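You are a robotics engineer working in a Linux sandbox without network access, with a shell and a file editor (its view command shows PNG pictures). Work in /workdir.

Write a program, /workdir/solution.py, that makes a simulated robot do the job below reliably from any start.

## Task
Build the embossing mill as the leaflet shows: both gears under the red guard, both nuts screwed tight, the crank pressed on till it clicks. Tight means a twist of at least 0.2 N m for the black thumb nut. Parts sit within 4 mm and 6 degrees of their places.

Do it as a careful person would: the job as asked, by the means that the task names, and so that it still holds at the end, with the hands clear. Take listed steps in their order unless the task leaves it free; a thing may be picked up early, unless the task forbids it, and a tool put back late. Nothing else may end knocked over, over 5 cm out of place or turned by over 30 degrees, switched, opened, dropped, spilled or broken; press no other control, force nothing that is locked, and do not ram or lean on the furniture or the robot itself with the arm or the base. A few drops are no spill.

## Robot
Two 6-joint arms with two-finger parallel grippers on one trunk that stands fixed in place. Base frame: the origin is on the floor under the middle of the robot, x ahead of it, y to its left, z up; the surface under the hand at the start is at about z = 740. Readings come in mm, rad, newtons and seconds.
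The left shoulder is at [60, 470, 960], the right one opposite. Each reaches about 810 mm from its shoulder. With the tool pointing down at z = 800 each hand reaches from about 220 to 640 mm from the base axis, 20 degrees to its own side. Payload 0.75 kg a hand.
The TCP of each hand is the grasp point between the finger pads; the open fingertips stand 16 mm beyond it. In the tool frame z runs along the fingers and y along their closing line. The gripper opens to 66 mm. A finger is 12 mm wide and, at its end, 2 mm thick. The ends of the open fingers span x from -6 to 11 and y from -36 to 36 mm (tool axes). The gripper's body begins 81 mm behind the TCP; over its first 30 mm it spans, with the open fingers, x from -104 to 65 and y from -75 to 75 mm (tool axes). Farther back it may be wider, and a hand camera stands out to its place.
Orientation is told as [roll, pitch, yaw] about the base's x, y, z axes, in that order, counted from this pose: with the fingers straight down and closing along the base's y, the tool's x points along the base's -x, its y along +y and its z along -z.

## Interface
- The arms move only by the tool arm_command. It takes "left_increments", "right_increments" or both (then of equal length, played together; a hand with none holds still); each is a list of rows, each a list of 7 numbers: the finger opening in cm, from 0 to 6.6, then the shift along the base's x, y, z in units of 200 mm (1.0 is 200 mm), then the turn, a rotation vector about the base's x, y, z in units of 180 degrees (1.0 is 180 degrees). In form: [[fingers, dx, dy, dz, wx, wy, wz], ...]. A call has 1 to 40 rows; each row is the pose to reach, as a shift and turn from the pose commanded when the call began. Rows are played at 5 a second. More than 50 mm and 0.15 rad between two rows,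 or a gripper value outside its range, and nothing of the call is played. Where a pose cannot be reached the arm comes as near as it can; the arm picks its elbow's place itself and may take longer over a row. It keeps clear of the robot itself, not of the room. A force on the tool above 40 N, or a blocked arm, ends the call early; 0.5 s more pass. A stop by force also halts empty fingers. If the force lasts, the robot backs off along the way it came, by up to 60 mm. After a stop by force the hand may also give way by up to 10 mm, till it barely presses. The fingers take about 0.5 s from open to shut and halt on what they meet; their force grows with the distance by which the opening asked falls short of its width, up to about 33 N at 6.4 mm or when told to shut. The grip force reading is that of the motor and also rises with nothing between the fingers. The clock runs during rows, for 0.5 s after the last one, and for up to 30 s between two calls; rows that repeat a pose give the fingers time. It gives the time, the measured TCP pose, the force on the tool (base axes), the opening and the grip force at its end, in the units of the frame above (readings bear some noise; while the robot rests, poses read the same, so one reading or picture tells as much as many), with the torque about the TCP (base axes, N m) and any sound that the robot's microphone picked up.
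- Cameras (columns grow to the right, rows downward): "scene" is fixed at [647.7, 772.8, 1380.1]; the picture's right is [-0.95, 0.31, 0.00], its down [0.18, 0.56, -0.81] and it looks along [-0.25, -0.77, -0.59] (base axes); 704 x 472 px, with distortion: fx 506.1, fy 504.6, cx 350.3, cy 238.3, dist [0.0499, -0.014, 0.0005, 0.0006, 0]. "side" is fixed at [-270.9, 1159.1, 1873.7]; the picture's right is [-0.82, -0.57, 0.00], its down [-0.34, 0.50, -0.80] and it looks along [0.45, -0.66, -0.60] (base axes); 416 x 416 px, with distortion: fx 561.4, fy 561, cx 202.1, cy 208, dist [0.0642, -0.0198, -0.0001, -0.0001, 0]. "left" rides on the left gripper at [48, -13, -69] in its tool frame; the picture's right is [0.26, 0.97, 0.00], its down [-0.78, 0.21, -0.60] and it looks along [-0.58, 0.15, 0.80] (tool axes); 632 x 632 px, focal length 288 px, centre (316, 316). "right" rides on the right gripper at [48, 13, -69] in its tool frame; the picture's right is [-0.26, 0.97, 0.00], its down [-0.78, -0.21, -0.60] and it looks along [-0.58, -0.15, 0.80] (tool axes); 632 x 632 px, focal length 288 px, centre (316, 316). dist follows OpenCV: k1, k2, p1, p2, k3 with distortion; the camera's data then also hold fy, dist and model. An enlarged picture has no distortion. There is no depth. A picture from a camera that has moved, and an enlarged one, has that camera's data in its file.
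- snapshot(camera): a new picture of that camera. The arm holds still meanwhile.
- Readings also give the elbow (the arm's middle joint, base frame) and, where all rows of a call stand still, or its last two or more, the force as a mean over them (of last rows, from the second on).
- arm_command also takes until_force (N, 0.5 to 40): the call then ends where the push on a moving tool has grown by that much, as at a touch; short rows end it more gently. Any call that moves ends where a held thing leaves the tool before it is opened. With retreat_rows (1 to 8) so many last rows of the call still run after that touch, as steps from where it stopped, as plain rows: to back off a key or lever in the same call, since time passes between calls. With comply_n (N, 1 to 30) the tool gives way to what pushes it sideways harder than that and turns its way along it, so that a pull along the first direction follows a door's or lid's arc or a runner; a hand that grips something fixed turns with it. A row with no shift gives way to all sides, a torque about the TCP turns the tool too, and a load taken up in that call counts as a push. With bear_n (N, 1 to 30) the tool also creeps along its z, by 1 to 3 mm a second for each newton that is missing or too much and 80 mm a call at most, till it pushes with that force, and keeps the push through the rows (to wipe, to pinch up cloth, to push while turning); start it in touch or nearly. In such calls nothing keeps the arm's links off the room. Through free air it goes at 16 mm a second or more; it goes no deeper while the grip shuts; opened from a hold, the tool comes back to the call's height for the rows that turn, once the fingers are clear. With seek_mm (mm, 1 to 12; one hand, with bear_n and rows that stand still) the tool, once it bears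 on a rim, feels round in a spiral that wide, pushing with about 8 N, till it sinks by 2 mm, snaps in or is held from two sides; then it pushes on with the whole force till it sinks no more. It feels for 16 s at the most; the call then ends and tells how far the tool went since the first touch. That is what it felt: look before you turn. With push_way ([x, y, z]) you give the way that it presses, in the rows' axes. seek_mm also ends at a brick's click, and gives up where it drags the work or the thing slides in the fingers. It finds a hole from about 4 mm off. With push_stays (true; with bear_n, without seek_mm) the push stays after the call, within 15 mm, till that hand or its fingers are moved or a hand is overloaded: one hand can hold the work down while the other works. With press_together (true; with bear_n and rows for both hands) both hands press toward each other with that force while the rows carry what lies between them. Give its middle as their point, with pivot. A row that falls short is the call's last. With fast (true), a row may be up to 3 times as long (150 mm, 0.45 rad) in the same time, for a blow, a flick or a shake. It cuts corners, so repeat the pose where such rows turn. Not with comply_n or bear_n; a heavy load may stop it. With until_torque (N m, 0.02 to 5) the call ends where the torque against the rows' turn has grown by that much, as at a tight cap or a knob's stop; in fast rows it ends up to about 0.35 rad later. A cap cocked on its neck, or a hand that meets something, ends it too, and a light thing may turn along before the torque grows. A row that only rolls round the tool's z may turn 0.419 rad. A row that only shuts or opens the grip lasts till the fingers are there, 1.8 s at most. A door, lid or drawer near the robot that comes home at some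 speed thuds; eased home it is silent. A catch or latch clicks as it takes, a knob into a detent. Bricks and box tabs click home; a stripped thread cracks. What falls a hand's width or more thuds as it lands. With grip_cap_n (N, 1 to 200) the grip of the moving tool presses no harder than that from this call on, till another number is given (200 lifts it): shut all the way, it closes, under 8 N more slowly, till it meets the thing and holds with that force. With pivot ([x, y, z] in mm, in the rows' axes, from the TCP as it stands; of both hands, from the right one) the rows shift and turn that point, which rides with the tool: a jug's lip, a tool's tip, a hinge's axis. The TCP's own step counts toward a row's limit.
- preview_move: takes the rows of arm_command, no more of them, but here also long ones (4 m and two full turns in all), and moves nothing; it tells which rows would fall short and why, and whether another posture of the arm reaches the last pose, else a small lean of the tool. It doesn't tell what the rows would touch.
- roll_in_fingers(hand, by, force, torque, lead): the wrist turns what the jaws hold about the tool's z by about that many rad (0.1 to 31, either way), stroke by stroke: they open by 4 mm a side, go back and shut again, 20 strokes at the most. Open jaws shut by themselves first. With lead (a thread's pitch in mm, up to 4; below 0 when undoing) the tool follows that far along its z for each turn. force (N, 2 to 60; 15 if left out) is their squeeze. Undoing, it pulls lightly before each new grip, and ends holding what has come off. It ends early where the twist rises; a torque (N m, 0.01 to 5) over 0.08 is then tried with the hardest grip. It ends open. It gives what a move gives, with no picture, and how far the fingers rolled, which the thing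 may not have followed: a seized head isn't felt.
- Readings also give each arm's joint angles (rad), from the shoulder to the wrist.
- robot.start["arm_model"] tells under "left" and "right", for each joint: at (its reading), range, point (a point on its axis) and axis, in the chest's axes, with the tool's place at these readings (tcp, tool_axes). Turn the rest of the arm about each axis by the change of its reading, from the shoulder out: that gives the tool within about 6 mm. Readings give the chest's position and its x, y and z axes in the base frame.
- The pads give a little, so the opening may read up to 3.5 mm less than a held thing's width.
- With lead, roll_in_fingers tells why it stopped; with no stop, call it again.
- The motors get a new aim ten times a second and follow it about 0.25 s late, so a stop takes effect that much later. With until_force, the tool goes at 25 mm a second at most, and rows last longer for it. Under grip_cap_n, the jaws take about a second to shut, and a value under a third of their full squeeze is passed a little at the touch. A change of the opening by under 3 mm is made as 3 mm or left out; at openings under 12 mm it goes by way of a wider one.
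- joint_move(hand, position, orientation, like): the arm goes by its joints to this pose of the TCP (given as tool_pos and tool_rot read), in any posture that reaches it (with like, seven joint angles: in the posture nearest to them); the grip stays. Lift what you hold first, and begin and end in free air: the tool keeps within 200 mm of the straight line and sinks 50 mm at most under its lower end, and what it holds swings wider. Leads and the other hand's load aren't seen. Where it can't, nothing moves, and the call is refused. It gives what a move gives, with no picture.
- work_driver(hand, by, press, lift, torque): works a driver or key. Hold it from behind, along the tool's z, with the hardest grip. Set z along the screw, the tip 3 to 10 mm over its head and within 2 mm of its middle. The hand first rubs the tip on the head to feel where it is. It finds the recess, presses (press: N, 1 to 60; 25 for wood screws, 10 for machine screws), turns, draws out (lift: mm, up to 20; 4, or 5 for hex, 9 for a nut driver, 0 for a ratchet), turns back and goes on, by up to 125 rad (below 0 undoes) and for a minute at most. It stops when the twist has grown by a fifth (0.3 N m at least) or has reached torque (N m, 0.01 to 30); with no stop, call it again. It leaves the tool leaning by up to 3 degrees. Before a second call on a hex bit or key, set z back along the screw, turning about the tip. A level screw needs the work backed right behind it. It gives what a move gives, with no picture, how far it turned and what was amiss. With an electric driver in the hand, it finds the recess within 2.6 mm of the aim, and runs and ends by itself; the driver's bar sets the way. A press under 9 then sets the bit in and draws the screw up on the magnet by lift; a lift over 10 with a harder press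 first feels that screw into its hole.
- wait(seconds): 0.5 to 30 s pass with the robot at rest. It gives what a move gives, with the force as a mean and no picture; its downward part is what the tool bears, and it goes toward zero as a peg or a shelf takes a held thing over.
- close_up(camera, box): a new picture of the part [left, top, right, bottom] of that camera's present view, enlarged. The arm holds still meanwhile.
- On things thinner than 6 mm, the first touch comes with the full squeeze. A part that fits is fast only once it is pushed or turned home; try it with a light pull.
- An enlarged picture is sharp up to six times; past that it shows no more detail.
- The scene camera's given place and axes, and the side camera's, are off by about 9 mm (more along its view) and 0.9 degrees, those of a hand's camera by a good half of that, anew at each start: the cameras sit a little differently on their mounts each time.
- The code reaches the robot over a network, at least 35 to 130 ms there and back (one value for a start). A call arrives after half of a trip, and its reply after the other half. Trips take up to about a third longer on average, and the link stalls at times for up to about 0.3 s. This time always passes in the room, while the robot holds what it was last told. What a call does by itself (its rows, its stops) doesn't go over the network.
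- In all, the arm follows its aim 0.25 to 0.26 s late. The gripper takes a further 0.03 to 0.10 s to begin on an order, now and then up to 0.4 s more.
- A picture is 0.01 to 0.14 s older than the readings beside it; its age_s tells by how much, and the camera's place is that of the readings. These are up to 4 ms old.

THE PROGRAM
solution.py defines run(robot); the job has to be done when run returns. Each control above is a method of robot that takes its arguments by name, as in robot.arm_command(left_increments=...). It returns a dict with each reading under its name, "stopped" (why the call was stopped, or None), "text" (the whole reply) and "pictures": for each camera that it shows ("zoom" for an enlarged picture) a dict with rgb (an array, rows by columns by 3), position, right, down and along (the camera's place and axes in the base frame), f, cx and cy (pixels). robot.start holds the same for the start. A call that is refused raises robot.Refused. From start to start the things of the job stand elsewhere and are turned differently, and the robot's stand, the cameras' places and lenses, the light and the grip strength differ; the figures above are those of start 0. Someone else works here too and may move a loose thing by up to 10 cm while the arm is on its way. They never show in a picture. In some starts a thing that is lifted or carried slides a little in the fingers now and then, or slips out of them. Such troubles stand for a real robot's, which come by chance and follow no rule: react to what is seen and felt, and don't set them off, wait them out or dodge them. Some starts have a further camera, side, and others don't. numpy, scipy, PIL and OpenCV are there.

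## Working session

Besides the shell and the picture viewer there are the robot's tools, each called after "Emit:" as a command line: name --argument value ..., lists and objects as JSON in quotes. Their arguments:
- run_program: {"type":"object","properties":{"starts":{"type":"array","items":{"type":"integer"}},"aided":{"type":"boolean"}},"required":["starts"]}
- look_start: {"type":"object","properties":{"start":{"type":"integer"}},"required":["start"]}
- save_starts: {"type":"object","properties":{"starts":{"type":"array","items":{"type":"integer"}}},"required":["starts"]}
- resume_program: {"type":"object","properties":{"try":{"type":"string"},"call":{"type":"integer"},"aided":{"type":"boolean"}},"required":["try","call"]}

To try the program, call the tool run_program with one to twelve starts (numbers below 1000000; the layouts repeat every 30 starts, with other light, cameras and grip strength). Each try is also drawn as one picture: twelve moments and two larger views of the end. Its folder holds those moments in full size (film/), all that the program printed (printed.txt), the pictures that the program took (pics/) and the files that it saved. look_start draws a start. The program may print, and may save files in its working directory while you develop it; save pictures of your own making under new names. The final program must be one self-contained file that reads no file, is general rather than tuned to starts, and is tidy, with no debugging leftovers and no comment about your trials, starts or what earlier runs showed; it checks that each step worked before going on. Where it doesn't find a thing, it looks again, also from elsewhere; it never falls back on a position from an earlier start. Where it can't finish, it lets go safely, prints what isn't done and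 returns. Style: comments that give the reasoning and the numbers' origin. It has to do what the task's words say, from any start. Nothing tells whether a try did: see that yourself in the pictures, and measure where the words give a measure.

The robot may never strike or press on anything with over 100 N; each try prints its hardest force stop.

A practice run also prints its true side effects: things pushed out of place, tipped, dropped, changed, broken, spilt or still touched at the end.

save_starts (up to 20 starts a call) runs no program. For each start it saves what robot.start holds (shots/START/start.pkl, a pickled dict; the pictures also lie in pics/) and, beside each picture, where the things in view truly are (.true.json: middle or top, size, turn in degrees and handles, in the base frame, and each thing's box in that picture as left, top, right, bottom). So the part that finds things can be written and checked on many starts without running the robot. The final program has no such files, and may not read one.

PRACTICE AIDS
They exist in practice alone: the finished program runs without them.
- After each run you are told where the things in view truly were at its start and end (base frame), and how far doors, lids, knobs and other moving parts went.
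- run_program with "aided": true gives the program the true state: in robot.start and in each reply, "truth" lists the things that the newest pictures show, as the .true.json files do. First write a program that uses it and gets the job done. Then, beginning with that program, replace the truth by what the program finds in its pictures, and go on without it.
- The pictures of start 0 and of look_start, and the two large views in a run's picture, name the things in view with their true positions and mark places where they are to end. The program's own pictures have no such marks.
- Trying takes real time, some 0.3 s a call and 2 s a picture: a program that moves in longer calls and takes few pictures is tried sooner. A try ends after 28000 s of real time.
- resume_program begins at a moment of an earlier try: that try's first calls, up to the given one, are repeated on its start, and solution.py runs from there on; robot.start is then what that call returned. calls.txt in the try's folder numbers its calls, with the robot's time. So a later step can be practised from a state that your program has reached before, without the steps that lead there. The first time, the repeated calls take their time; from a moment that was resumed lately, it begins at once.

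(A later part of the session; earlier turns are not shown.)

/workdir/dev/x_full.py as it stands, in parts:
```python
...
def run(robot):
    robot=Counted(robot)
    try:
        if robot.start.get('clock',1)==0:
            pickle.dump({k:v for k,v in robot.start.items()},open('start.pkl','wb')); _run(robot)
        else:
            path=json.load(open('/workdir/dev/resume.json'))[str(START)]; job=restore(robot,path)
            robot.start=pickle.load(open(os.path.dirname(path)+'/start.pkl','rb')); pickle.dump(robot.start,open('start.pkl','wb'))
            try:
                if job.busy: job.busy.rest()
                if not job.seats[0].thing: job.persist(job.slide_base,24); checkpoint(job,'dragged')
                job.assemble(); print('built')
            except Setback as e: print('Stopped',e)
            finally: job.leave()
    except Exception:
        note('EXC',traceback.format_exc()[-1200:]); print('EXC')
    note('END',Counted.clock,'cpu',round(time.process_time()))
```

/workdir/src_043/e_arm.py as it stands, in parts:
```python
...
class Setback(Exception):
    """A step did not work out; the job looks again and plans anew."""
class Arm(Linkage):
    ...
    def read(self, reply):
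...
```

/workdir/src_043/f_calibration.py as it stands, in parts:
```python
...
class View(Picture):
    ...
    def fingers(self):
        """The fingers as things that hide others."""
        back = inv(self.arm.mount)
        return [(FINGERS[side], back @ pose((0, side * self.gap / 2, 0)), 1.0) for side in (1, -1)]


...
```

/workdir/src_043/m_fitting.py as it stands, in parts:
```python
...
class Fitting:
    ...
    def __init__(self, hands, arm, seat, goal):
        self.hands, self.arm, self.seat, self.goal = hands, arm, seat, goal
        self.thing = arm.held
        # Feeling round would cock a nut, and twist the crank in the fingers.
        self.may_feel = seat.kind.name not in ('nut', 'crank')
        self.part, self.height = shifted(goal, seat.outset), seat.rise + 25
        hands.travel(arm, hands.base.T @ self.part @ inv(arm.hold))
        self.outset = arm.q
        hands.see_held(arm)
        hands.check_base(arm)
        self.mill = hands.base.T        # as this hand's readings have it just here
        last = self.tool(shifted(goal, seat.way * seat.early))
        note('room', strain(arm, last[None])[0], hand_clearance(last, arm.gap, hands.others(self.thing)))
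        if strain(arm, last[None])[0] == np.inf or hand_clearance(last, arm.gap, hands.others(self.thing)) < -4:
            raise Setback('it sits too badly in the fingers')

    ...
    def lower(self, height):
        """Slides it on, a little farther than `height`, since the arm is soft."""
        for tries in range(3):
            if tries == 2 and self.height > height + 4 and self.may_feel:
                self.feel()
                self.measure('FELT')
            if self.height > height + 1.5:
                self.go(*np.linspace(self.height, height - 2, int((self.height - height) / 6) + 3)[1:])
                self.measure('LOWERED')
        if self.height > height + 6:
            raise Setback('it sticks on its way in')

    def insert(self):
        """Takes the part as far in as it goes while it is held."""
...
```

Emit:
run_program --starts '[273,275,282,283,284,288,289,290,293,294]'

```text
start 273: the program ran to its end; ended at 1443 s after 925 calls; force stops 0; side effects: none; picture: runs/043_start273/film.png
truly, at the start (base frame, mm): mill base middle [451.0, 15.0, 798.0], turned 40.0 degrees; bronze bearing middle [391.0, 156.0, 747.0], turned -15.0 degrees; bronze bearing middle [589.0, 247.0, 755.0], turned -50.0 degrees; black spacer bearing middle [252.0, 144.0, 755.0], turned 31.0 degrees; black spacer bearing middle [547.0, 239.0, 763.0], turned 3.0 degrees; white top bearing middle [485.0, 271.0, 757.0], turned 8.0 degrees; white top bearing middle [548.0, 316.0, 757.0], turned 59.0 degrees; plain steel roller middle [432.0, -261.0, 769.0], turned 173.0 degrees; engraved brass roller middle [498.0, -279.0, 769.0], turned 173.0 degrees; top plate middle [587.0, -271.0, 760.0], turned -97.0 degrees; feed table middle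 [642.0, 361.0, 778.0], turned -87.0 degrees; feed table middle [678.0, 273.0, 778.0], turned -110.0 degrees; gear guard middle [665.0, 80.0, 749.0], turned -143.0 degrees; black thumb nut middle [302.0, 167.0, 747.0], turned 120.0 degrees; black thumb nut middle [537.0, 398.0, 755.0], turned -44.0 degrees; crank middle [569.0, -401.0, 758.0], turned -7.0 degrees
truly, at the end (base frame, mm): mill base middle [302.0, 37.0, 798.0], turned -88.0 degrees; bronze bearing middle [305.0, -17.0, 783.0], turned 92.0 degrees; bronze bearing middle [301.0, 71.0, 783.0], turned -88.0 degrees; black spacer bearing middle [305.0, -17.0, 805.0], turned 92.0 degrees; black spacer bearing middle [301.0, 71.0, 805.0], turned 92.0 degrees; white top bearing middle [301.0, 71.0, 830.0], turned 92.0 degrees; white top bearing middle [305.0, -17.0, 830.0], turned 92.0 degrees; plain steel roller middle [303.0, 33.0, 790.0], turned 2.0 degrees; engraved brass roller middle [303.0, 25.0, 821.0], turned -178.0 degrees; top plate middle [303.0, 27.0, 844.0], turned -88.0 degrees; feed table middle [353.0, 29.0, 775.0], turned 92.0 degrees; feed table middle [253.0, 25.0, 775.0], turned 93.0 degrees; gear guard middle [300.0, 93.0, 794.0], turned -87.0 degrees; black thumb nut middle [323.0, -16.0, 855.0], turned -122.0 degrees; black thumb nut middle [283.0, 70.0, 855.0], turned -95.0 degrees; crank middle [307.0, -60.0, 797.0], turned 3.0 degrees
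The embossing mill is built.

start 275: the program ran to its end; ended at 1488 s after 950 calls; force stops 0; side effects: none; picture: runs/043_start275/film.png
truly, at the start (base frame, mm): mill base middle [535.0, -109.0, 798.0], turned 134.0 degrees; bronze bearing middle [303.0, 68.0, 747.0], turned -56.0 degrees; bronze bearing middle [581.0, 157.0, 755.0], turned -62.0 degrees; black spacer bearing middle [455.0, 179.0, 763.0], turned 97.0 degrees; black spacer bearing middle [582.0, 90.0, 763.0], turned -161.0 degrees; white top bearing middle [289.0, 142.0, 749.0], turned -127.0 degrees; white top bearing middle [575.0, 326.0, 754.0], turned 10.0 degrees; plain steel roller middle [427.0, -382.0, 769.0], turned -179.0 degrees; engraved brass roller middle [494.0, -390.0, 769.0], turned -179.0 degrees; top plate middle [581.0, -369.0, 760.0], turned -89.0 degrees; feed table middle [507.0, 117.0, 778.0], turned -45.0 degrees; feed table middle [645.0, 173.0, 778.0], turned -91.0 degrees; gear guard middle [643.0, 105.0, 797.0], turned 126.0 degrees; black thumb nut middle [373.0, 106.0, 747.0], turned 50.0 degrees; black thumb nut middle [522.0, 221.0, 755.0], turned -112.0 degrees; crank middle [583.0, -500.0, 758.0], turned 1.0 degrees
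truly, at the end (base frame, mm): mill base middle [310.0, 0.0, 798.0], turned -92.0 degrees; bronze bearing middle [308.0, -54.0, 783.0], turned -92.0 degrees; bronze bearing middle [312.0, 34.0, 783.0], turned 88.0 degrees; black spacer bearing middle [308.0, -54.0, 805.0], turned 88.0 degrees; black spacer bearing middle [312.0, 34.0, 805.0], turned -92.0 degrees; white top bearing middle [312.0, 34.0, 830.0], turned -92.0 degrees; white top bearing middle [308.0, -54.0, 830.0], turned -92.0 degrees; plain steel roller middle [310.0, -6.0, 790.0], turned 178.0 degrees; engraved brass roller middle [310.0, -12.0, 821.0], turned 178.0 degrees; top plate middle [311.0, -11.0, 844.0], turned -92.0 degrees; feed table middle [360.0, -12.0, 775.0], turned -92.0 degrees; feed table middle [260.0, -8.0, 775.0], turned 88.0 degrees; gear guard middle [313.0, 56.0, 794.0], turned -92.0 degrees; black thumb nut middle [294.0, 35.0, 855.0], turned 76.0 degrees; black thumb nut middle [326.0, -55.0, 855.0], turned -85.0 degrees; crank middle [305.0, -97.0, 797.0], turned 177.0 degrees
The embossing mill is built.

start 282: the program ran to its end; ended at 1426 s after 917 calls; force stops 0; side effects: none; picture: runs/043_start282/film.png
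truly, at the start (base frame, mm): mill base middle [619.0, -111.0, 798.0], turned 1.0 degrees; bronze bearing middle [461.0, 86.0, 755.0], turned 93.0 degrees; bronze bearing middle [605.0, 160.0, 755.0], turned -161.0 degrees; black spacer bearing middle [359.0, 109.0, 755.0], turned -13.0 degrees; black spacer bearing middle [568.0, 293.0, 763.0], turned -25.0 degrees; white top bearing middle [487.0, 251.0, 757.0], turned -6.0 degrees; white top bearing middle [544.0, 347.0, 756.0], turned 153.0 degrees; plain steel roller middle [484.0, -304.0, 769.0], turned 175.0 degrees; engraved brass roller middle [550.0, -319.0, 769.0], turned 175.0 degrees; top plate middle [638.0, -307.0, 760.0], turned -95.0 degrees; feed table middle [647.0, 380.0, 755.0], turned 0.0 degrees; feed table middle [763.0, 282.0, 755.0], turned -81.0 degrees; gear guard middle [573.0, 235.0, 797.0], turned 0.0 degrees; black thumb nut middle [414.0, 79.0, 747.0], turned 123.0 degrees; black thumb nut middle [629.0, 257.0, 755.0], turned -107.0 degrees; crank middle [626.0, -437.0, 758.0], turned -5.0 degrees
truly, at the end (base frame, mm): mill base middle [304.0, 29.0, 798.0], turned -88.0 degrees; bronze bearing middle [305.0, -26.0, 783.0], turned 91.0 degrees; bronze bearing middle [303.0, 63.0, 783.0], turned 92.0 degrees; black spacer bearing middle [305.0, -25.0, 805.0], turned 92.0 degrees; black spacer bearing middle [303.0, 63.0, 805.0], turned -88.0 degrees; white top bearing middle [305.0, -25.0, 830.0], turned 92.0 degrees; white top bearing middle [303.0, 63.0, 830.0], turned 92.0 degrees; plain steel roller middle [304.0, 25.0, 790.0], turned 1.0 degrees; engraved brass roller middle [304.0, 17.0, 821.0], turned 2.0 degrees; top plate middle [304.0, 19.0, 844.0], turned -88.0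 degrees; feed table middle [354.0, 20.0, 775.0], turned -88.0 degrees; feed table middle [254.0, 17.0, 775.0], turned 92.0 degrees; gear guard middle [303.0, 85.0, 794.0], turned -88.0 degrees; black thumb nut middle [323.0, -25.0, 855.0], turned -156.0 degrees; black thumb nut middle [285.0, 62.0, 855.0], turned -40.0 degrees; crank middle [305.0, -68.0, 797.0], turned -179.0 degrees
The embossing mill is built.

start 283: the program ran to its end; ended at 1240 s after 814 calls; force stops 1, the hardest at 40 N; side effects: none; picture: runs/043_start283/film.png
truly, at the start (base frame, mm): mill base middle [541.0, -10.0, 798.0], turned -118.0 degrees; bronze bearing middle [458.0, 290.0, 755.0], turned -59.0 degrees; bronze bearing middle [553.0, 380.0, 755.0], turned 15.0 degrees; black spacer bearing middle [374.0, 143.0, 755.0], turned 74.0 degrees; black spacer bearing middle [562.0, 198.0, 763.0], turned -174.0 degrees; white top bearing middle [404.0, 212.0, 754.0], turned 85.0 degrees; white top bearing middle [518.0, 216.0, 757.0], turned -113.0 degrees; plain steel roller middle [430.0, -258.0, 769.0], turned -175.0 degrees; engraved brass roller middle [497.0, -261.0, 769.0], turned -175.0 degrees; top plate middle [582.0, -235.0, 760.0], turned -85.0 degrees; feed table middle [525.0, 294.0, 778.0], turned 1.0 degrees; feed table middle [661.0, 276.0, 778.0], turned -88.0 degrees; gear guard middle [627.0, 122.0, 754.0], turned 68.0 degrees; black thumb nut middle [465.0, 338.0, 755.0], turned -142.0 degrees; black thumb nut middle [598.0, 350.0, 755.0], turned -43.0 degrees; crank middle [593.0, -365.0, 758.0], turned 5.0 degrees
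truly, at the end (base frame, mm): mill base middle [324.0, 17.0, 798.0], turned -89.0 degrees; bronze bearing middle [324.0, 50.0, 783.0], turned -89.0 degrees; bronze bearing middle [325.0, -38.0, 783.0], turned 91.0 degrees; black spacer bearing middle [324.0, 51.0, 805.0], turned 91.0 degrees; black spacer bearing middle [325.0, -37.0, 805.0], turned -90.0 degrees; white top bearing middle [325.0, -38.0, 830.0], turned -89.0 degrees; white top bearing middle [324.0, 51.0, 830.0], turned -89.0 degrees; plain steel roller middle [325.0, 12.0, 790.0], turned 0.0 degrees; engraved brass roller middle [324.0, 5.0, 821.0], turned 0.0 degrees; top plate middle [324.0, 7.0, 844.0], turned -89.0 degrees; feed table middle [374.0, 7.0, 775.0], turned -89.0 degrees; feed table middle [275.0, 6.0, 775.0], turned -89.0 degrees; gear guard middle [324.0, 73.0, 794.0], turned -89.0 degrees; black thumb nut middle [343.0, -37.0, 855.0], turned -110.0 degrees; black thumb nut middle [306.0, 50.0, 855.0], turned -38.0 degrees; crank middle [324.0, -80.0, 797.0], turned 180.0 degrees
The embossing mill is built.

start 284: the program ran to its end; ended at 1339 s after 836 calls; force stops 0; side effects: none; picture: runs/043_start284/film.png
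truly, at the start (base frame, mm): mill base middle [576.0, -35.0, 798.0], turned 90.0 degrees; bronze bearing middle [309.0, 191.0, 747.0], turned -9.0 degrees; bronze bearing middle [549.0, 148.0, 755.0], turned -95.0 degrees; black spacer bearing middle [473.0, 200.0, 763.0], turned -17.0 degrees; black spacer bearing middle [561.0, 282.0, 763.0], turned -99.0 degrees; white top bearing middle [487.0, 352.0, 757.0], turned -77.0 degrees; white top bearing middle [568.0, 367.0, 757.0], turned 147.0 degrees; plain steel roller middle [464.0, -234.0, 769.0], turned 174.0 degrees; engraved brass roller middle [530.0, -250.0, 769.0], turned 174.0 degrees; top plate middle [618.0, -240.0, 760.0], turned -96.0 degrees; feed table middle [632.0, 350.0, 778.0], turned -90.0 degrees; feed table middle [667.0, 261.0, 778.0], turned -9.0 degrees; gear guard middle [605.0, 82.0, 759.0], turned 90.0 degrees; black thumb nut middle [365.0, 190.0, 747.0], turned -17.0 degrees; black thumb nut middle [505.0, 301.0, 755.0], turned 163.0 degrees; crank middle [603.0, -370.0, 758.0], turned -6.0 degrees
truly, at the end (base frame, mm): mill base middle [312.0, 28.0, 798.0], turned -79.0 degrees; bronze bearing middle [322.0, -24.0, 783.0], turned 101.0 degrees; bronze bearing middle [306.0, 62.0, 783.0], turned 101.0 degrees; black spacer bearing middle [322.0, -25.0, 805.0], turned -79.0 degrees; black spacer bearing middle [306.0, 62.0, 805.0], turned -79.0 degrees; white top bearing middle [322.0, -25.0, 830.0], turned -79.0 degrees; white top bearing middle [306.0, 62.0, 830.0], turned -79.0 degrees; plain steel roller middle [313.0, 25.0, 790.0], turned 11.0 degrees; engraved brass roller middle [314.0, 16.0, 821.0], turned 11.0 degrees; top plate middle [314.0, 18.0, 844.0],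 turned -80.0 degrees; feed table middle [363.0, 28.0, 775.0], turned 100.0 degrees; feed table middle [265.0, 9.0, 775.0], turned 101.0 degrees; gear guard middle [302.0, 83.0, 794.0], turned -79.0 degrees; black thumb nut middle [288.0, 58.0, 855.0], turned -7.0 degrees; black thumb nut middle [340.0, -22.0, 855.0], turned -112.0 degrees; crank middle [329.0, -67.0, 797.0], turned -170.0 degrees
The embossing mill is built.

start 288: the program ran to its end; ended at 1344 s after 825 calls; force stops 0; side effects: none; picture: runs/043_start288/film.png
truly, at the start (base frame, mm): mill base middle [483.0, 0.0, 798.0], turned -158.0 degrees; bronze bearing middle [299.0, 173.0, 747.0], turned -26.0 degrees; bronze bearing middle [505.0, 314.0, 755.0], turned 91.0 degrees; black spacer bearing middle [468.0, 175.0, 763.0], turned 176.0 degrees; black spacer bearing middle [495.0, 267.0, 763.0], turned -60.0 degrees; white top bearing middle [360.0, 126.0, 749.0], turned -65.0 degrees; white top bearing middle [535.0, 139.0, 757.0], turned -100.0 degrees; plain steel roller middle [431.0, -279.0, 769.0], turned 177.0 degrees; engraved brass roller middle [497.0, -291.0, 769.0], turned 177.0 degrees; top plate middle [586.0, -277.0, 760.0], turned -93.0 degrees; feed table middle [602.0, 369.0, 778.0], turned 118.0 degrees; feed table middle [606.0, 256.0, 778.0], turned 95.0 degrees; gear guard middle [625.0, 170.0, 797.0], turned -90.0 degrees; black thumb nut middle [404.0, 184.0, 752.0], turned 37.0 degrees; black thumb nut middle [680.0, 304.0, 749.0], turned -149.0 degrees; crank middle [577.0, -408.0, 758.0], turned -3.0 degrees
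truly, at the end (base frame, mm): mill base middle [320.0, 19.0, 798.0], turned -93.0 degrees; bronze bearing middle [317.0, -34.0, 783.0], turned -93.0 degrees; bronze bearing middle [321.0, 53.0, 783.0], turned 87.0 degrees; black spacer bearing middle [321.0, 54.0, 805.0], turned -93.0 degrees; black spacer bearing middle [317.0, -34.0, 805.0], turned 87.0 degrees; white top bearing middle [321.0, 54.0, 830.0], turned -93.0 degrees; white top bearing middle [317.0, -34.0, 830.0], turned -93.0 degrees; plain steel roller middle [320.0, 15.0, 790.0], turned -3.0 degrees; engraved brass roller middle [319.0, 7.0, 821.0], turned -3.0 degrees; top plate middle [319.0, 9.0, 844.0], turned -92.0 degrees; feed table middle [369.0, 7.0, 775.0], turned -92.0 degrees; feed table middle [269.0, 12.0, 775.0], turned 87.0 degrees; gear guard middle [322.0, 76.0, 794.0], turned -93.0 degrees; black thumb nut middle [335.0, -35.0, 855.0], turned -77.0 degrees; black thumb nut middle [303.0, 54.0, 855.0], turned 60.0 degrees; crank middle [315.0, -77.0, 797.0], turned 29.0 degrees
The embossing mill is built.

start 289: the program ran to its end; ended at 1706 s after 1150 calls; force stops 2, the hardest at 40 N; side effects: none; picture: runs/043_start289/film.png
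truly, at the start (base frame, mm): mill base middle [470.0, -129.0, 798.0], turned -20.0 degrees; bronze bearing middle [404.0, 72.0, 753.0], turned 90.0 degrees; bronze bearing middle [566.0, 126.0, 755.0], turned 35.0 degrees; black spacer bearing middle [316.0, 63.0, 755.0], turned -4.0 degrees; black spacer bearing middle [563.0, 26.0, 760.0], turned 3.0 degrees; white top bearing middle [462.0, 115.0, 757.0], turned 40.0 degrees; white top bearing middle [507.0, 20.0, 750.0], turned -74.0 degrees; plain steel roller middle [427.0, -379.0, 769.0], turned 175.0 degrees; engraved brass roller middle [493.0, -394.0, 769.0], turned 175.0 degrees; top plate middle [581.0, -383.0, 760.0], turned -95.0 degrees; feed table middle [641.0, 84.0, 778.0], turned 56.0 degrees; feed table middle [714.0, 176.0, 760.0], turned -168.0 degrees; gear guard middle [549.0, 183.0, 797.0], turned -123.0 degrees; black thumb nut middle [373.0, 131.0, 747.0], turned 67.0 degrees; black thumb nut middle [678.0, 248.0, 751.0], turned -170.0 degrees; crank middle [568.0, -514.0, 758.0], turned -5.0 degrees
truly, at the end (base frame, mm): mill base middle [296.0, 19.0, 798.0], turned -89.0 degrees; bronze bearing middle [297.0, -35.0, 783.0], turned -89.0 degrees; bronze bearing middle [296.0, 53.0, 783.0], turned 90.0 degrees; black spacer bearing middle [297.0, -35.0, 805.0], turned -90.0 degrees; black spacer bearing middle [296.0, 54.0, 805.0], turned 91.0 degrees; white top bearing middle [297.0, -35.0, 830.0], turned 91.0 degrees; white top bearing middle [296.0, 54.0, 830.0], turned 91.0 degrees; plain steel roller middle [296.0, 13.0, 790.0], turned 0.0 degrees; engraved brass roller middle [296.0, 7.0, 821.0], turned 0.0 degrees; top plate middle [296.0, 9.0, 844.0], turned -89.0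 degrees; feed table middle [346.0, 10.0, 775.0], turned 91.0 degrees; feed table middle [247.0, 9.0, 775.0], turned 91.0 degrees; gear guard middle [295.0, 76.0, 794.0], turned -89.0 degrees; black thumb nut middle [315.0, -35.0, 855.0], turned -167.0 degrees; black thumb nut middle [278.0, 53.0, 855.0], turned -43.0 degrees; crank middle [298.0, -78.0, 797.0], turned 1.0 degrees
The embossing mill is built.

start 290: the program ran to its end; ended at 1709 s after 1108 calls; force stops 0; side effects: none; picture: runs/043_start290/film.png
truly, at the start (base frame, mm): mill base middle [452.0, -113.0, 798.0], turned -107.0 degrees; bronze bearing middle [400.0, 97.0, 755.0], turned 127.0 degrees; bronze bearing middle [601.0, 27.0, 753.0], turned 169.0 degrees; black spacer bearing middle [433.0, 288.0, 763.0], turned -179.0 degrees; black spacer bearing middle [561.0, 68.0, 763.0], turned 96.0 degrees; white top bearing middle [462.0, 224.0, 757.0], turned -172.0 degrees; white top bearing middle [503.0, 147.0, 757.0], turned -110.0 degrees; plain steel roller middle [436.0, -353.0, 769.0], turned -179.0 degrees; engraved brass roller middle [503.0, -361.0, 769.0], turned -179.0 degrees; top plate middle [590.0, -340.0, 760.0], turned -89.0 degrees; feed table middle [574.0, 290.0, 778.0], turned 57.0 degrees; feed table middle [591.0, 187.0, 778.0], turned -29.0 degrees; gear guard middle [401.0, 53.0, 757.0], turned -142.0 degrees; black thumb nut middle [316.0, 81.0, 747.0], turned 140.0 degrees; black thumb nut middle [504.0, 296.0, 755.0], turned 80.0 degrees; crank middle [592.0, -471.0, 758.0], turned 1.0 degrees
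truly, at the end (base frame, mm): mill base middle [302.0, -9.0, 798.0], turned -88.0 degrees; bronze bearing middle [303.0, -63.0, 783.0], turned 91.0 degrees; bronze bearing middle [301.0, 25.0, 783.0], turned -88.0 degrees; black spacer bearing middle [301.0, 25.0, 805.0], turned -88.0 degrees; black spacer bearing middle [303.0, -63.0, 805.0], turned 92.0 degrees; white top bearing middle [303.0, -63.0, 830.0], turned -88.0 degrees; white top bearing middle [301.0, 25.0, 830.0], turned -88.0 degrees; plain steel roller middle [302.0, -14.0, 790.0], turned -178.0 degrees; engraved brass roller middle [302.0, -21.0, 821.0], turned -178.0 degrees; top plate middle [302.0, -18.0, 844.0], turned 92.0 degrees; feed table middle [252.0, -20.0, 775.0], turned 92.0 degrees; feed table middle [352.0, -17.0, 775.0], turned 93.0 degrees; gear guard middle [300.0, 48.0, 794.0], turned -88.0 degrees; black thumb nut middle [283.0, 24.0, 855.0], turned 136.0 degrees; black thumb nut middle [321.0, -62.0, 855.0], turned -9.0 degrees; crank middle [306.0, -106.0, 797.0], turned 2.0 degrees
The embossing mill is built.

start 293: the program ran to its end; ended at 1457 s after 950 calls; force stops 0; side effects: none; picture: runs/043_start293/film.png
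truly, at the start (base frame, mm): mill base middle [550.0, -10.0, 798.0], turned 170.0 degrees; bronze bearing middle [415.0, 141.0, 755.0], turned 66.0 degrees; bronze bearing middle [548.0, 213.0, 755.0], turned -91.0 degrees; black spacer bearing middle [354.0, 131.0, 755.0], turned -4.0 degrees; black spacer bearing middle [558.0, 163.0, 763.0], turned 159.0 degrees; white top bearing middle [482.0, 123.0, 754.0], turned 35.0 degrees; white top bearing middle [695.0, 370.0, 750.0], turned -31.0 degrees; plain steel roller middle [442.0, -282.0, 769.0], turned 175.0 degrees; engraved brass roller middle [508.0, -297.0, 769.0], turned 175.0 degrees; top plate middle [597.0, -286.0, 760.0], turned -95.0 degrees; feed table middle [603.0, 382.0, 778.0], turned 83.0 degrees; feed table middle [598.0, 283.0, 778.0], turned -105.0 degrees; gear guard middle [733.0, 329.0, 765.0], turned 79.0 degrees; black thumb nut middle [437.0, 405.0, 749.0], turned -167.0 degrees; black thumb nut middle [628.0, 196.0, 755.0], turned 88.0 degrees; crank middle [584.0, -416.0, 758.0], turned -5.0 degrees
truly, at the end (base frame, mm): mill base middle [330.0, 29.0, 798.0], turned -87.0 degrees; bronze bearing middle [333.0, -26.0, 783.0], turned -88.0 degrees; bronze bearing middle [329.0, 63.0, 783.0], turned 93.0 degrees; black spacer bearing middle [333.0, -26.0, 805.0], turned -88.0 degrees; black spacer bearing middle [329.0, 63.0, 805.0], turned 92.0 degrees; white top bearing middle [333.0, -26.0, 830.0], turned 92.0 degrees; white top bearing middle [329.0, 63.0, 830.0], turned -87.0 degrees; plain steel roller middle [330.0, 25.0, 790.0], turned 2.0 degrees; engraved brass roller middle [330.0, 17.0, 821.0], turned -178.0 degrees; top plate middle [331.0, 19.0, 844.0], turned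 -87.0 degrees; feed table middle [381.0, 21.0, 775.0], turned -88.0 degrees; feed table middle [281.0, 16.0, 775.0], turned -87.0 degrees; gear guard middle [328.0, 85.0, 794.0], turned -87.0 degrees; black thumb nut middle [351.0, -25.0, 855.0], turned -104.0 degrees; black thumb nut middle [311.0, 62.0, 855.0], turned -116.0 degrees; crank middle [334.0, -68.0, 797.0], turned 103.0 degrees
The embossing mill is built.

start 294: the program ran to its end; ended at 1353 s after 890 calls; force stops 0; side effects: none; picture: runs/043_start294/film.png
truly, at the start (base frame, mm): mill base middle [489.0, -21.0, 798.0], turned -164.0 degrees; bronze bearing middle [293.0, 221.0, 747.0], turned -120.0 degrees; bronze bearing middle [556.0, 170.0, 755.0], turned -53.0 degrees; black spacer bearing middle [443.0, 171.0, 763.0], turned 82.0 degrees; black spacer bearing middle [500.0, 275.0, 763.0], turned 165.0 degrees; white top bearing middle [443.0, 374.0, 757.0], turned 53.0 degrees; white top bearing middle [602.0, 168.0, 757.0], turned 16.0 degrees; plain steel roller middle [450.0, -279.0, 769.0], turned -176.0 degrees; engraved brass roller middle [517.0, -283.0, 769.0], turned -176.0 degrees; top plate middle [603.0, -257.0, 760.0], turned -86.0 degrees; feed table middle [632.0, 350.0, 778.0], turned -90.0 degrees; feed table middle [632.0, 255.0, 778.0], turned -90.0 degrees; gear guard middle [565.0, 327.0, 797.0], turned 31.0 degrees; black thumb nut middle [368.0, 183.0, 747.0], turned 159.0 degrees; black thumb nut middle [678.0, 160.0, 751.0], turned 160.0 degrees; crank middle [612.0, -388.0, 758.0], turned 4.0 degrees
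truly, at the end (base frame, mm): mill base middle [320.0, 36.0, 798.0], turned -86.0 degrees; bronze bearing middle [318.0, 70.0, 783.0], turned 94.0 degrees; bronze bearing middle [324.0, -18.0, 783.0], turned -86.0 degrees; black spacer bearing middle [324.0, -18.0, 805.0], turned -86.0 degrees; black spacer bearing middle [317.0, 70.0, 805.0], turned 94.0 degrees; white top bearing middle [324.0, -18.0, 830.0], turned 94.0 degrees; white top bearing middle [317.0, 70.0, 830.0], turned -86.0 degrees; plain steel roller middle [320.0, 32.0, 790.0], turned 4.0 degrees; engraved brass roller middle [320.0, 24.0, 821.0], turned -176.0 degrees; top plate middle [321.0, 26.0, 844.0], turned -86.0 degrees; feed table middle [371.0, 29.0, 775.0], turned 94.0 degrees; feed table middle [270.0, 22.0, 775.0], turned -86.0 degrees; gear guard middle [315.0, 92.0, 794.0], turned -86.0 degrees; black thumb nut middle [342.0, -17.0, 855.0], turned -104.0 degrees; black thumb nut middle [299.0, 69.0, 855.0], turned -32.0 degrees; crank middle [325.0, -61.0, 797.0], turned -176.0 degrees
The embossing mill is built.
```

```bash
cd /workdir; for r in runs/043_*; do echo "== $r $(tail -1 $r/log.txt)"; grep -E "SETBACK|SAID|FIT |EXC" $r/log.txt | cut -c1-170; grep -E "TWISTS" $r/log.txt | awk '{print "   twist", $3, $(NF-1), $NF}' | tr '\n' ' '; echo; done
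```

```text
== runs/043_start273 925 END 1442.5 cpu 202 
502     SAID arm_command stopped in row 13 (left hand): the held thing left the tool; the commanded pose is now the measured one 
530     SAID arm_command stopped in row 10 (left hand): the torque grew by the amount asked; the commanded pose is now the measured one 
649     SAID arm_command stopped in row 6 (left hand): the torque grew by the amount asked; the commanded pose is now the measured one 
702 SETBACK something is in the fingers' way  @fill>bring>pick>close_on
901     SAID arm_command heard: snap 
   twist 0.48 45.0 48.0]    twist 0.36 39.0 50.0] 
== runs/043_start275 950 END 1487.6 cpu 243 
337     SAID arm_command the left tool went since the first touch: [-0.3, 1.2, -43.5] 
385     SAID arm_command the left tool went since the first touch: [-0.3, 0.9, -47.5] 
580     SAID arm_command stopped in row 28 (right hand): the torque grew by the amount asked; the commanded pose is now the measured one 
679     SAID arm_command stopped in row 31 (left hand): the torque grew by the amount asked; the commanded pose is now the measured one 
735 SETBACK it is the other way round  @fill>bring>pick>see_held
917     SAID arm_command heard: snap 
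   twist 0.64 44.0 44.0]    twist 0.25 48.0 42.0] 
== runs/043_start282 917 END 1425.6 cpu 202 
115 SETBACK it is not where it was  @slide_base>clear_away>pick>check_place
249     SAID arm_command the left tool went since the first touch: [-1.0, 0.3, -61.6] | stopped in row 2 (left hand): it sank and bears again, or is held from two sides; 
294     SAID arm_command the left tool went since the first touch: [-0.4, 0.1, -61.0] 
544     SAID arm_command stopped in row 17 (left hand): the torque grew by the amount asked; the commanded pose is now the measured one 
658     SAID arm_command stopped in row 37 (left hand): the torque grew by the amount asked; the commanded pose is now the measured one 
889     SAID arm_command heard: snap 
   twist 0.91 43.0 45.0]    twist 0.21 42.0 44.0] 
== runs/043_start283 814 END 1239.6 cpu 164 
450 FIT out of reach 
451 SETBACK out of reach  @fill>bring>fit>insert>enter>go>move>follow
514     SAID arm_command stopped in row 23 (left hand): the torque grew by the amount asked; the commanded pose is now the measured one 
600     SAID arm_command stopped in row 9 (left hand): the torque grew by the amount asked; the commanded pose is now the measured one 
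731     SAID arm_command the left tool went since the first touch: [-0.9, 3.8, -0.4] 
734     SAID arm_command stopped in row 4 (left hand): the force on the tool passed its limit at 40 N (the readings are from after the stop); the commanded pose is now th
786     SAID arm_command heard: snap 
   twist 0.38 43.0 46.0]    twist 0.48 47.0 44.0] 
== runs/043_start284 836 END 1339.1 cpu 191 
307     SAID arm_command the left tool went since the first touch: [1.1, 1.5, -46.7] 
372     SAID arm_command the left tool went since the first touch: [0.5, 1.4, -1.4] | stopped in row 2 (left hand): it sank and bears again, or is held from two sides; th
497     SAID arm_command stopped in row 18 (left hand): the torque grew by the amount asked; the commanded pose is now the measured one 
588     SAID arm_command stopped in row 27 (left hand): the torque grew by the amount asked; the commanded pose is now the measured one 
816     SAID arm_command heard: snap 
   twist 0.85 41.0 44.0]    twist 0.58 39.0 47.0] 
== runs/043_start288 825 END 1344.0 cpu 192 
405     SAID arm_command the left tool went since the first touch: [-0.3, 0.4, -5.8] | stopped in row 2 (left hand): it sank and bears again, or is held from two sides; t
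498     SAID arm_command stopped in row 22 (left hand): the torque grew by the amount asked; the commanded pose is now the measured one 
618     SAID arm_command stopped in row 30 (left hand): the torque grew by the amount asked; the commanded pose is now the measured one 
802     SAID arm_command heard: snap 
   twist 0.31 41.0 45.0]    twist 0.54 42.0 54.0] 
== runs/043_start289 1150 END 1706.3 cpu 255 
120 SETBACK it is not where it was  @slide_base>clear_away>pick>check_place
164     SAID arm_command stopped in row 9 (right hand): the force on the tool passed its limit at 40 N (the readings are from after the stop); the commanded pose is now t
193     SAID arm_command stopped in row 30 (right hand): the held thing left the tool; the commanded pose is now the measured one 
217     SAID arm_command stopped in row 11 (right hand): the force on the tool passed its limit at 40 N (the readings are from after the stop); the commanded pose is now 
313     SAID arm_command the left tool went since the first touch: [-0.9, 0.5, -61.7] 
359     SAID arm_command the left tool went since the first touch: [-0.1, -0.5, -60.7] 
415     SAID arm_command the left tool went since the first touch: [-1.4, 1.9, -48.6] | stopped in row 2 (left hand): it sank and bears again, or is held from two sides; 
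451     SAID arm_command heard: thud | stopped in row 8 (left hand): the held thing left the tool; the commanded pose is now the measured one 
451 SETBACK the arm was stopped on its way  @fill>bring>fit>__init__>travel
688     SAID arm_command stopped in row 20 (left hand): the torque grew by the amount asked; the commanded pose is now the measured one 
804     SAID arm_command stopped in row 32 (left hand): the torque grew by the amount asked; the commanded pose is now the measured one 
936 SETBACK it is not where it was  @fill>bring>shove>find_again
969 SETBACK the fingers did not close on it  @fill>bring>pick>close_on
974 SETBACK it is not where it was  @fill>bring>pick>check_place
1060     SAID arm_command stopped in row 5 (right hand): the held thing left the tool; the commanded pose is now the measured one 
1060 SETBACK it slipped out of the fingers  @fill>bring>pick>see_held
1120     SAID arm_command heard: snap 
   twist 0.75 39.0 45.0]    twist 0.17 43.0 49.0] 
== runs/043_start290 1108 END 1708.5 cpu 262 
315 SETBACK it is not where it was  @fill>bring>shove>find_again
660     SAID arm_command stopped in row 29 (right hand): the torque grew by the amount asked; the commanded pose is now the measured one 
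766     SAID arm_command stopped in row 36 (left hand): the torque grew by the amount asked; the commanded pose is now the measured one 
868 SETBACK it is not where it was  @fill>bring>pick>check_place
915     SAID arm_command the left tool went since the first touch: [9.5, -1.5, -11.1] | stopped in row 2 (left hand): it sank and bears again, or is held from two sides; 
919 FIT it sticks on its way in 
920 SETBACK it sticks on its way in  @fill>bring>fit>insert>lower
930 SETBACK it is not where it was  @fill>bring>pick>check_place
1080     SAID arm_command heard: snap 
   twist 0.5 42.0 43.0]    twist 0.49 39.0 46.0] 
== runs/043_start293 950 END 1456.5 cpu 228 
279     SAID arm_command the left tool went since the first touch: [0.1, 0.1, -61.4] | stopped in row 2 (left hand): it sank and bears again, or is held from two sides; t
339     SAID arm_command the left tool went since the first touch: [-0.8, 0.2, -47.7] | stopped in row 2 (left hand): it sank and bears again, or is held from two sides; 
420     SAID arm_command the left tool went since the first touch: [0.5, 1.7, -17.9] | stopped in row 2 (left hand): it sank and bears again, or is held from two sides; t
600     SAID arm_command stopped in row 20 (left hand): the torque grew by the amount asked; the commanded pose is now the measured one 
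706     SAID arm_command stopped in row 28 (left hand): the torque grew by the amount asked; the commanded pose is now the measured one 
757 SETBACK it is not where it was  @fill>bring>shove>find_again
927     SAID arm_command heard: snap 
   twist 1.14 42.0 45.0]    twist 0.25 42.0 43.0] 
== runs/043_start294 890 END 1353.2 cpu 208 
213 SETBACK it is not where it was  @fill>bring>pick>check_place
547     SAID arm_command stopped in row 27 (left hand): the torque grew by the amount asked; the commanded pose is now the measured one 
580 SETBACK it is not where it was  @fill>bring>pick>check_place
707     SAID arm_command stopped in row 32 (left hand): the torque grew by the amount asked; the commanded pose is now the measured one 
867     SAID arm_command heard: snap 
   twist 0.38 45.0 39.0]    twist 0.36 41.0 46.0] 
```

```bash
cd /workdir && grep -h "flip" runs/043_*/log.txt | awk '{k=$3" "$4; n[k]++; if($NF+0<0.0)neg[k]++; if($NF+0<-0.1)fl[k]++} END{for(k in n)print k,n[k],neg[k]+0,fl[k]+0}'; grep -H "flip" runs/043_*/log.txt | awk '$NF+0<0.05' | cut -c1-120 | head -40
```

```text
0 guard 241 4 3
0 bronze 254 1 0
1 guard 224 0 0
0 white 239 0 0
runs/043_start275/log.txt:365   flip 0 guard 0.78 132 0.72 175 -0.12 
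runs/043_start275/log.txt:731   flip 0 guard 0.69 316 0.81 368 -0.07 
runs/043_start275/log.txt:735   flip 0 guard 0.66 305 0.78 363 -0.54 
runs/043_start282/log.txt:274   flip 0 bronze 0.64 142 0.71 116 0.01 
runs/043_start284/log.txt:203   flip 0 bronze 0.61 118 0.7 92 -0.02 
runs/043_start293/log.txt:445   flip 0 guard 0.66 290 0.7 311 -0.18 
runs/043_start293/log.txt:766   flip 0 guard 0.89 122 0.89 122 -0.0 
runs/043_start293/log.txt:768   flip 0 guard 0.89 121 0.89 121 -0.0 
runs/043_start293/log.txt:772   flip 0 guard 0.93 109 0.93 109 -0.0 
runs/043_start293/log.txt:776   flip 0 guard 0.95 109 0.95 109 -0.0 
runs/043_start293/log.txt:781   flip 0 guard 0.88 122 0.88 122 -0.0 
```

```bash
cd /workdir && awk '$1>=436 && $1<=456' runs/043_start283/log.txt | grep -v "flip\|local\|settle" | cut -c1-190; echo ......; awk '$1>=712 && $1<=745' runs/043_start283/log.txt | grep -v "flip\|local\|settle\| held " | cut -c1-190
```

```text
436 held 0.65 0 [ 0.1 -0.0 -0.1] [0.1 0.1 0.0] 24.3 #205
436   HOVER [-0.9  0.3  0.0] over entry 2.28 left 10.78 [ 0.1 -0.2  0.1] [  9.0 -18.7   1.9] 
438 held 0.65 0 [0.0 0.0 0.0] [0.0 0.1 0.2] 24.3 #207
438   HOVER [-1.8  0.2  0.0] over entry 7.62 left 16.12 [ 0.2 -0.6 -0.0] [-5.9 11.1 -3.4] 
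440 held 0.63 0 [-0.0 -0.0  0.1] [ 0.1 -0.1  0.0] 24.3 #209
440   HOVER [-1.1  0.7  0.0] over entry 10.64 left 19.14 [ 0.5 -0.1  0.2] [-5.5 10.0  0.6] 
442 held 0.67 0 [ 0.0 -0.0 -0.1] [-0.0  0.1  0.2] 24.3 #211
442   HOVER [-2.3 -1.5  0.0] over entry -0.41 left 8.09 [-0.2  0.4 -0.3] [ 11.3 -22.3   5.3] 
444 held 0.65 0 [ 0.1 -0.0 -0.1] [0.1 0.1 0.2] 24.3 #213
444   HOVER [-1.5 -0.9  0.0] over entry 6.11 left 14.61 [ 0.0  0.0 -0.2] [-9.5 17.7 -2.2] 
446 held 0.66 0 [-0.0  0.0  0.0] [-0.1 -0.1  0.0] 24.3 #215
446   HOVER [-2.0 -1.1  0.0] over entry -0.39 left 8.11 [-0.3  0.7 -0.1] [  7.4 -17.7   2.1] 
448 held 0.66 0 [ 0.7 -0.0  0.2] [0.2 1.2 0.0] 24.3 #217
448   HOVER [-0.1 -0.6  0.0] over entry -2.53 left 5.97 [-0.0 -0.7 -0.1] [  9.4 -21.8   1.8] 
450 held 0.66 0 [ 0.1  0.0 -0.1] [0.2 0.7 0.1] 24.3 #219
450   HOVER [-2.9 -0.9  0.0] over entry 0.45 left 8.95 [ 0.1 -0.3 -0.2] [  5.2 -10.0   2.0] 
450 FIT out of reach 
451 SETBACK out of reach  @fill>bring>fit>insert>enter>go>move>follow
452    NARROW 0.68 [18.770217895507812, 20.0] 
453 travel [-3.8  0.7  0.1] [ -0.7  12.6 -20.0   6.1  16.1  -6.8]  
454 held 0.66 0 [-0.5  0.0  0.3] [-0.1 -0.4  0.1] 24.3 #221
......
712 travel [ 1.4 -0.1  1.4] [ 2.4  0.8  3.4  0.2 -2.9  3.7]  
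714 base 0.88 161 #321
714 room 0.16 -2.18 
714 side [ 1.0  0.0 -0.0] 2.42 inf 
716   LEANED [-6.3  1.5  0.0] over entry 7.13 left 19.03 [12.9 11.0  0.3] [-1.8  8.9 -3.5] 
716      corner [ 0.0  0.0 -0.0] [-1.7 -2.1 -1.6] [ 1.2  0.7  3.4  5.3 -2.4 -2.5] 
718   LEANED [-5.0  3.4  0.0] over entry 6.59 left 18.49 [12.8 10.1  0.1] [-1.3  3.2 -3.7] 
718      corner [ 0.0  0.0 -0.0] [-0.3 -0.2 -1.9] [-0.7  4.2 -2.3  3.5  0.1 -1.2] 
720   HOOK [-3.3  3.3  0.0] over entry 0.13 left 12.03 [13.0  8.8 -0.7] [ 0.4  3.0 -2.5] 
720      low [-3.6 -3.5 -3.2] 
722   HOOK [-0.7  2.2  0.0] over entry -2.79 left 9.11 [14.1  8.7 -0.3] [  4.3 -12.0  -1.0] 
722      low [-1.0 -2.6 -6.2] 
724   TIPPED [-0.6  1.3  0.0] over entry -5.94 left 5.96 [5.8 0.9 0.2] [ 3.2 -4.0 -1.4] 
726   STOOD [0.2 0.6 0.0] over entry -8.46 left 3.44 [ 3.1 -0.5 -0.0] [-1.9 -3.7  3.1] 
728   LOWERED [-1.6  0.5  0.0] over entry -9.02 left 2.88 [5.2 1.7 0.9] [-7.4 12.3  0.5] 
730   LOWERED [ 0.4 -2.9  0.0] over entry -7.83 left 4.07 [ 6.8 -0.1 -0.3] [-6.1 -8.7  9.4] 
731     SAID arm_command the left tool went since the first touch: [-0.9, 3.8, -0.4] 
733   FELT [0.0 0.5 0.0] over entry -7.98 left 3.92 [10.6 -2.7 -0.1] [-0.9  1.9 -4.0] 
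734     SAID arm_command stopped in row 4 (left hand): the force on the tool passed its limit at 40 N (the readings are from after the stop); the commanded pose is now the measured one 
735   LOWERED [-0.8 -4.9  0.0] over entry -7.86 left 4.04 [ 7.8 -1.7  0.0] [  4.2 -10.5   5.6] 
738 base 0.7 238 #342
739 see table 0.87 139 [ 0.3  0.1 -0.7] [ 0.2  0.0 -0.1] [276.1   3.3 744.1] #343
739 SITS [-0.1  0.3  0.0] 0.21 
739 CHECKPOINT table 1141.0 cpu 157 MB 235 
739 PLAN crank 1.66 right True [ 596.9 -369.3  753.1] [61.0  0.0 80.4] 
743 travel [-0.7 -0.7 -3.4] [ 0.1 -7.6  2.6  3.0 -3.4  2.8]  
744 see crank 0.54 195 [-2.7  1.1  2.5] [-1.1  0.1 -0.3] [ 567.4 -339.4  755.5] #344
```

```bash
cd /workdir && awk '$1>=890 && $1<=945' runs/043_start290/log.txt | grep -v "flip\|local\|settle" | cut -c1-190
```

```text
891 see table 0.56 150 [1.0 1.4 0.7] [ 1.2 -0.7 -0.1] [560.4 266.7 747.6] #336
894 gap 57.4 58.0 
896 held 0.6 10 [-0.5  1.4  0.3] [-0.9 -1.7 -1.2] 57.4 #337
898 travel [ 2.6  3.5 -2.9] [ 6.9 -1.9 -6.0  0.4  0.6  4.3]  
899 held 0.67 0 [ 1.7 -0.1 -0.7] [0.3 1.4 0.2] 57.4 #338
900 base 0.83 125 #339
900 room 0.65 0.79 
900 side [-1.0  0.0  0.0] 0.54 inf 
902 held 0.73 0 [-1.8  0.0  0.8] [ 0.1 -1.5 -0.0] 57.4 #340
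902   LEANED [ 3.9 -3.2  0.0] over entry 5.89 left 17.79 [-14.8  -9.6  -0.0] [-9.3 10.8 -2.3] 
902      corner [-0.0 -0.0  0.0] [-0.8  0.3 -2.7] [ -4.4  12.0 -15.4  -0.2   7.0  -1.8] 
904 held 0.78 0 [-4.2  0.2 -1.3] [-0.3 -4.2 -0.0] 57.4 #342
904   HOOK [ 4.1 -2.0  0.0] over entry -0.51 left 11.39 [-17.1 -10.3   0.1] [ 11.4 -11.3  -0.4] 
904      low [-4.5 -2.7 -4.5] 
906 held 0.94 0 [-6.3 -0.2 -2.6] [ 0.1 -6.5  0.2] 57.1 #344
906   HOOK [ 1.3 -3.6  0.0] over entry -2.05 left 9.85 [-23.9 -10.0  -0.4] [ 12.3 -17.9   0.5] 
906      low [-1.7 -4.5 -6.7] 
908 held 0.71 10 [ 3.3 -0.7 -1.9] [0.6 2.3 0.3] 57.1 #346
908   TIPPED [-0.1  3.3  0.0] over entry -4.5 left 7.4 [-1.8 -0.6 -0.0] [  4.6 -13.7  -0.6] 
910 held 0.65 0 [-4.5 -0.6 -1.3] [ 0.6 -4.4  1.0] 57.1 #348
910   STOOD [0.1 1.7 0.0] over entry -5.54 left 6.36 [-4.1  0.1 -0.2] [ 5.2 -6.3  3.5] 
912 held 0.71 3 [-5.3  0.4 -4.5] [-1.0 -6.1  0.7] 57.1 #350
912   LOWERED [1.4 4.7 0.0] over entry -5.5 left 6.4 [-5.2 -2.2  0.4] [ 5.4 -2.2 -2.5] 
914 held 0.77 0 [-5.1  0.5 -3.9] [-1.1 -6.0  0.5] 57.4 #352
914   LOWERED [0.4 7.2 0.0] over entry -5.37 left 6.53 [-5.6 -2.5  0.9] [ 5.0  3.1 -0.2] 
915     SAID arm_command the left tool went since the first touch: [9.5, -1.5, -11.1] | stopped in row 2 (left hand): it sank and bears again, or is held from two sides; the commanded pose i
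917 held 0.83 10 [-18.0   0.9 -25.3] [  0.5 -32.4  -1.9] 57.1 #354
917   FELT [ 1.1 -3.4  0.0] over entry -3.16 left 8.74 [-32.0  -2.6  -1.9] [ 2.6 -3.4 -3.0] 
919 held 0.7 10 [-1.7 -0.5 -6.1] [ 0.7 -6.3  0.4] 57.1 #356
919   LOWERED [-8.8 41.0  0.0] over entry 25.2 left 37.1 [-3.8 -3.6  4.7] [21.1  7.1 18.6] 
919 FIT it sticks on its way in 
920 SETBACK it sticks on its way in  @fill>bring>fit>insert>lower
922 travel [-0.7  0.1  0.9] [ 0.7  4.5 -4.6 -2.0  1.9  5.5]  
923 held 0.63 0 [0.3 0.7 0.2] [-0.3  0.3 -0.6] 57.1 #358
928 see table 0.74 179 [ 0.8 -0.7  0.4] [-0.1  0.6 -0.5] [560.3 428.8 745.6] #359
928 PLAN table 7.05 left False [596.1 194.5 773.1] [380.0 420.0 740.0] 
929 travel [ 3.3  3.3 -0.8] [ 7.3 -3.6  3.4  1.5  4.0  4.4]  
930 see table 0.04 137 [ 0.2 -0.1 -0.3] [-0.2  0.2  0.0] [596.3 194.4 742.8] #360
930 SETBACK it is not where it was  @fill>bring>pick>check_place
933 travel [-0.1 -0.5 -0.6] [-1.4 -0.8 -1.2  2.1  2.9 -6.8]  
935 SURVEY 1 0 ['table'] cpu 229
936 travel [ 0.5 -0.8 -0.3] [ 0.2 -3.5  5.5 -2.6 -2.0  2.5]  
939 SURVEY 3 4 ['table'] cpu 231
940 travel [-0.0  0.9  1.2] [ 2.2  3.2 -1.9 -1.9 -0.3  0.5]  
941 SURVEY 3 4 ['table'] cpu 232
942 travel [2.0 0.6 1.8] [ 4.1  0.5  4.7  2.2 -2.5  6.0]  
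944 SURVEY 4 4 ['table'] cpu 233
945 travel [-2.6  1.4 -2.0] [ -1.0  12.4 -24.0   1.7  13.9  -2.0]  
```

```bash
cd /workdir && python3 - <<'EOF'
import glob,re
rows=[]
for r in sorted(glob.glob('runs/03[5-9]_*')+glob.glob('runs/04*')):
    try: L=open(r+'/log.txt').read().split('\n')
    except: continue
    cur=None
    for l in L:
        m=re.match(r'(\d+) +PLAN (\w+)',l)
        if m: kind=m.group(2)
        m=re.match(r'(\d+) +(STOOD|LOWERED|FELT) \[(.*?)\] over entry (\S+) left (\S+) \[(.*?)\]',l)
        if m and m.group(2)=='STOOD': cur=[r[5:],m.group(1),kind,[]]
        if m and cur:
            a=[float(x) for x in m.group(6).split()]
            cur[3].append(f"{m.group(2)[0]}{float(m.group(5)):.1f}/{(a[0]**2+a[1]**2)**.5:.0f}")
        if cur and (' SITS ' in l or 'SETBACK' in l):
            rows.append(cur+[l.split(None,1)[1][:45]]); cur=None
print(len(rows))
import collections
print(collections.Counter((x[2],len(x[3])) for x in rows))
for x in rows:
    last=float(x[3][-1][1:].split('/')[0])
    if last>2.5 or any(s[0]=='F' for s in x[3]) or 'SETB' in x[4]: print(x[0],x[1],x[2],' '.join(x[3]),x[4])
EOF
```

```text
196
Counter({('table', 1): 123, ('guard', 1): 64, ('table', 2): 4, ('table', 5): 3, ('guard', 5): 1, ('table', 4): 1})
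035_start184 755 guard S7.0/4 L6.2/1 L6.6/1 F6.9/10 L8.2/0 SETBACK it sticks on its way in  @fill>bring>
035_start191 818 table S8.8/2 L10.1/2 L10.7/2 F7.4/4 L10.0/2 SETBACK it sticks on its way in  @fill>bring>
035_start192 790 table S9.5/2 L9.6/2 L9.7/2 F-2.5/1 SITS [-1.0 -5.4  1.9] 1.89 
036_start183 325 table S0.3/0 SETBACK it does not go in  @fill>bring>fit>in
036_start183 559 table S0.9/0 SETBACK it does not go in  @fill>bring>fit>in
036_start192 431 table S0.1/0 SETBACK it does not go in  @fill>bring>fit>in
036_start194 339 table S2.6/1 SETBACK it does not go in  @fill>bring>fit>in
036_start194 419 table S0.3/1 SETBACK it does not go in  @fill>bring>fit>in
043_start283 726 table S3.4/3 L2.9/5 L4.1/7 F3.9/11 L4.0/8 SITS [-0.1  0.3  0.0] 0.21 
043_start290 910 table S6.4/4 L6.4/6 L6.5/6 F8.7/32 L37.1/5 SETBACK it sticks on its way in  @fill>bring>
```

```bash
cd /workdir && python3 - <<'EOF'
import sys; sys.path.insert(0,'/workdir/dev'); from ed import sub
sub('src/m_fitting.py',"""        # Feeling round would cock a nut, and twist the crank in the fingers.
        self.may_feel = seat.kind.name not in ('nut', 'crank')
""","""        # Feeling round would cock a nut, and swing the crank or a tall part in the fingers.
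        self.may_feel = seat.kind.name not in ('nut', 'crank') and not seat.foot
""")
sub('src/m_fitting.py',"""        if self.height > height + 6:
            raise Setback('it sticks on its way in')
""","""        # A foot that is over 4 mm into its socket only binds for as long as the hand holds it askew.
        if self.height > height + (7.5 if self.seat.foot else 6):
            raise Setback('it sticks on its way in')
""")
EOF
python3 dev/build.py dev/x_full.py && python3 dev/lint.py; rm -rf runs/042*/pics; cp -r src src_044
```

```text
undefined set()
unknown attrs {'append'}
unused {'SURVEYS'} {'persistent_id', 'persistent_load'}
```

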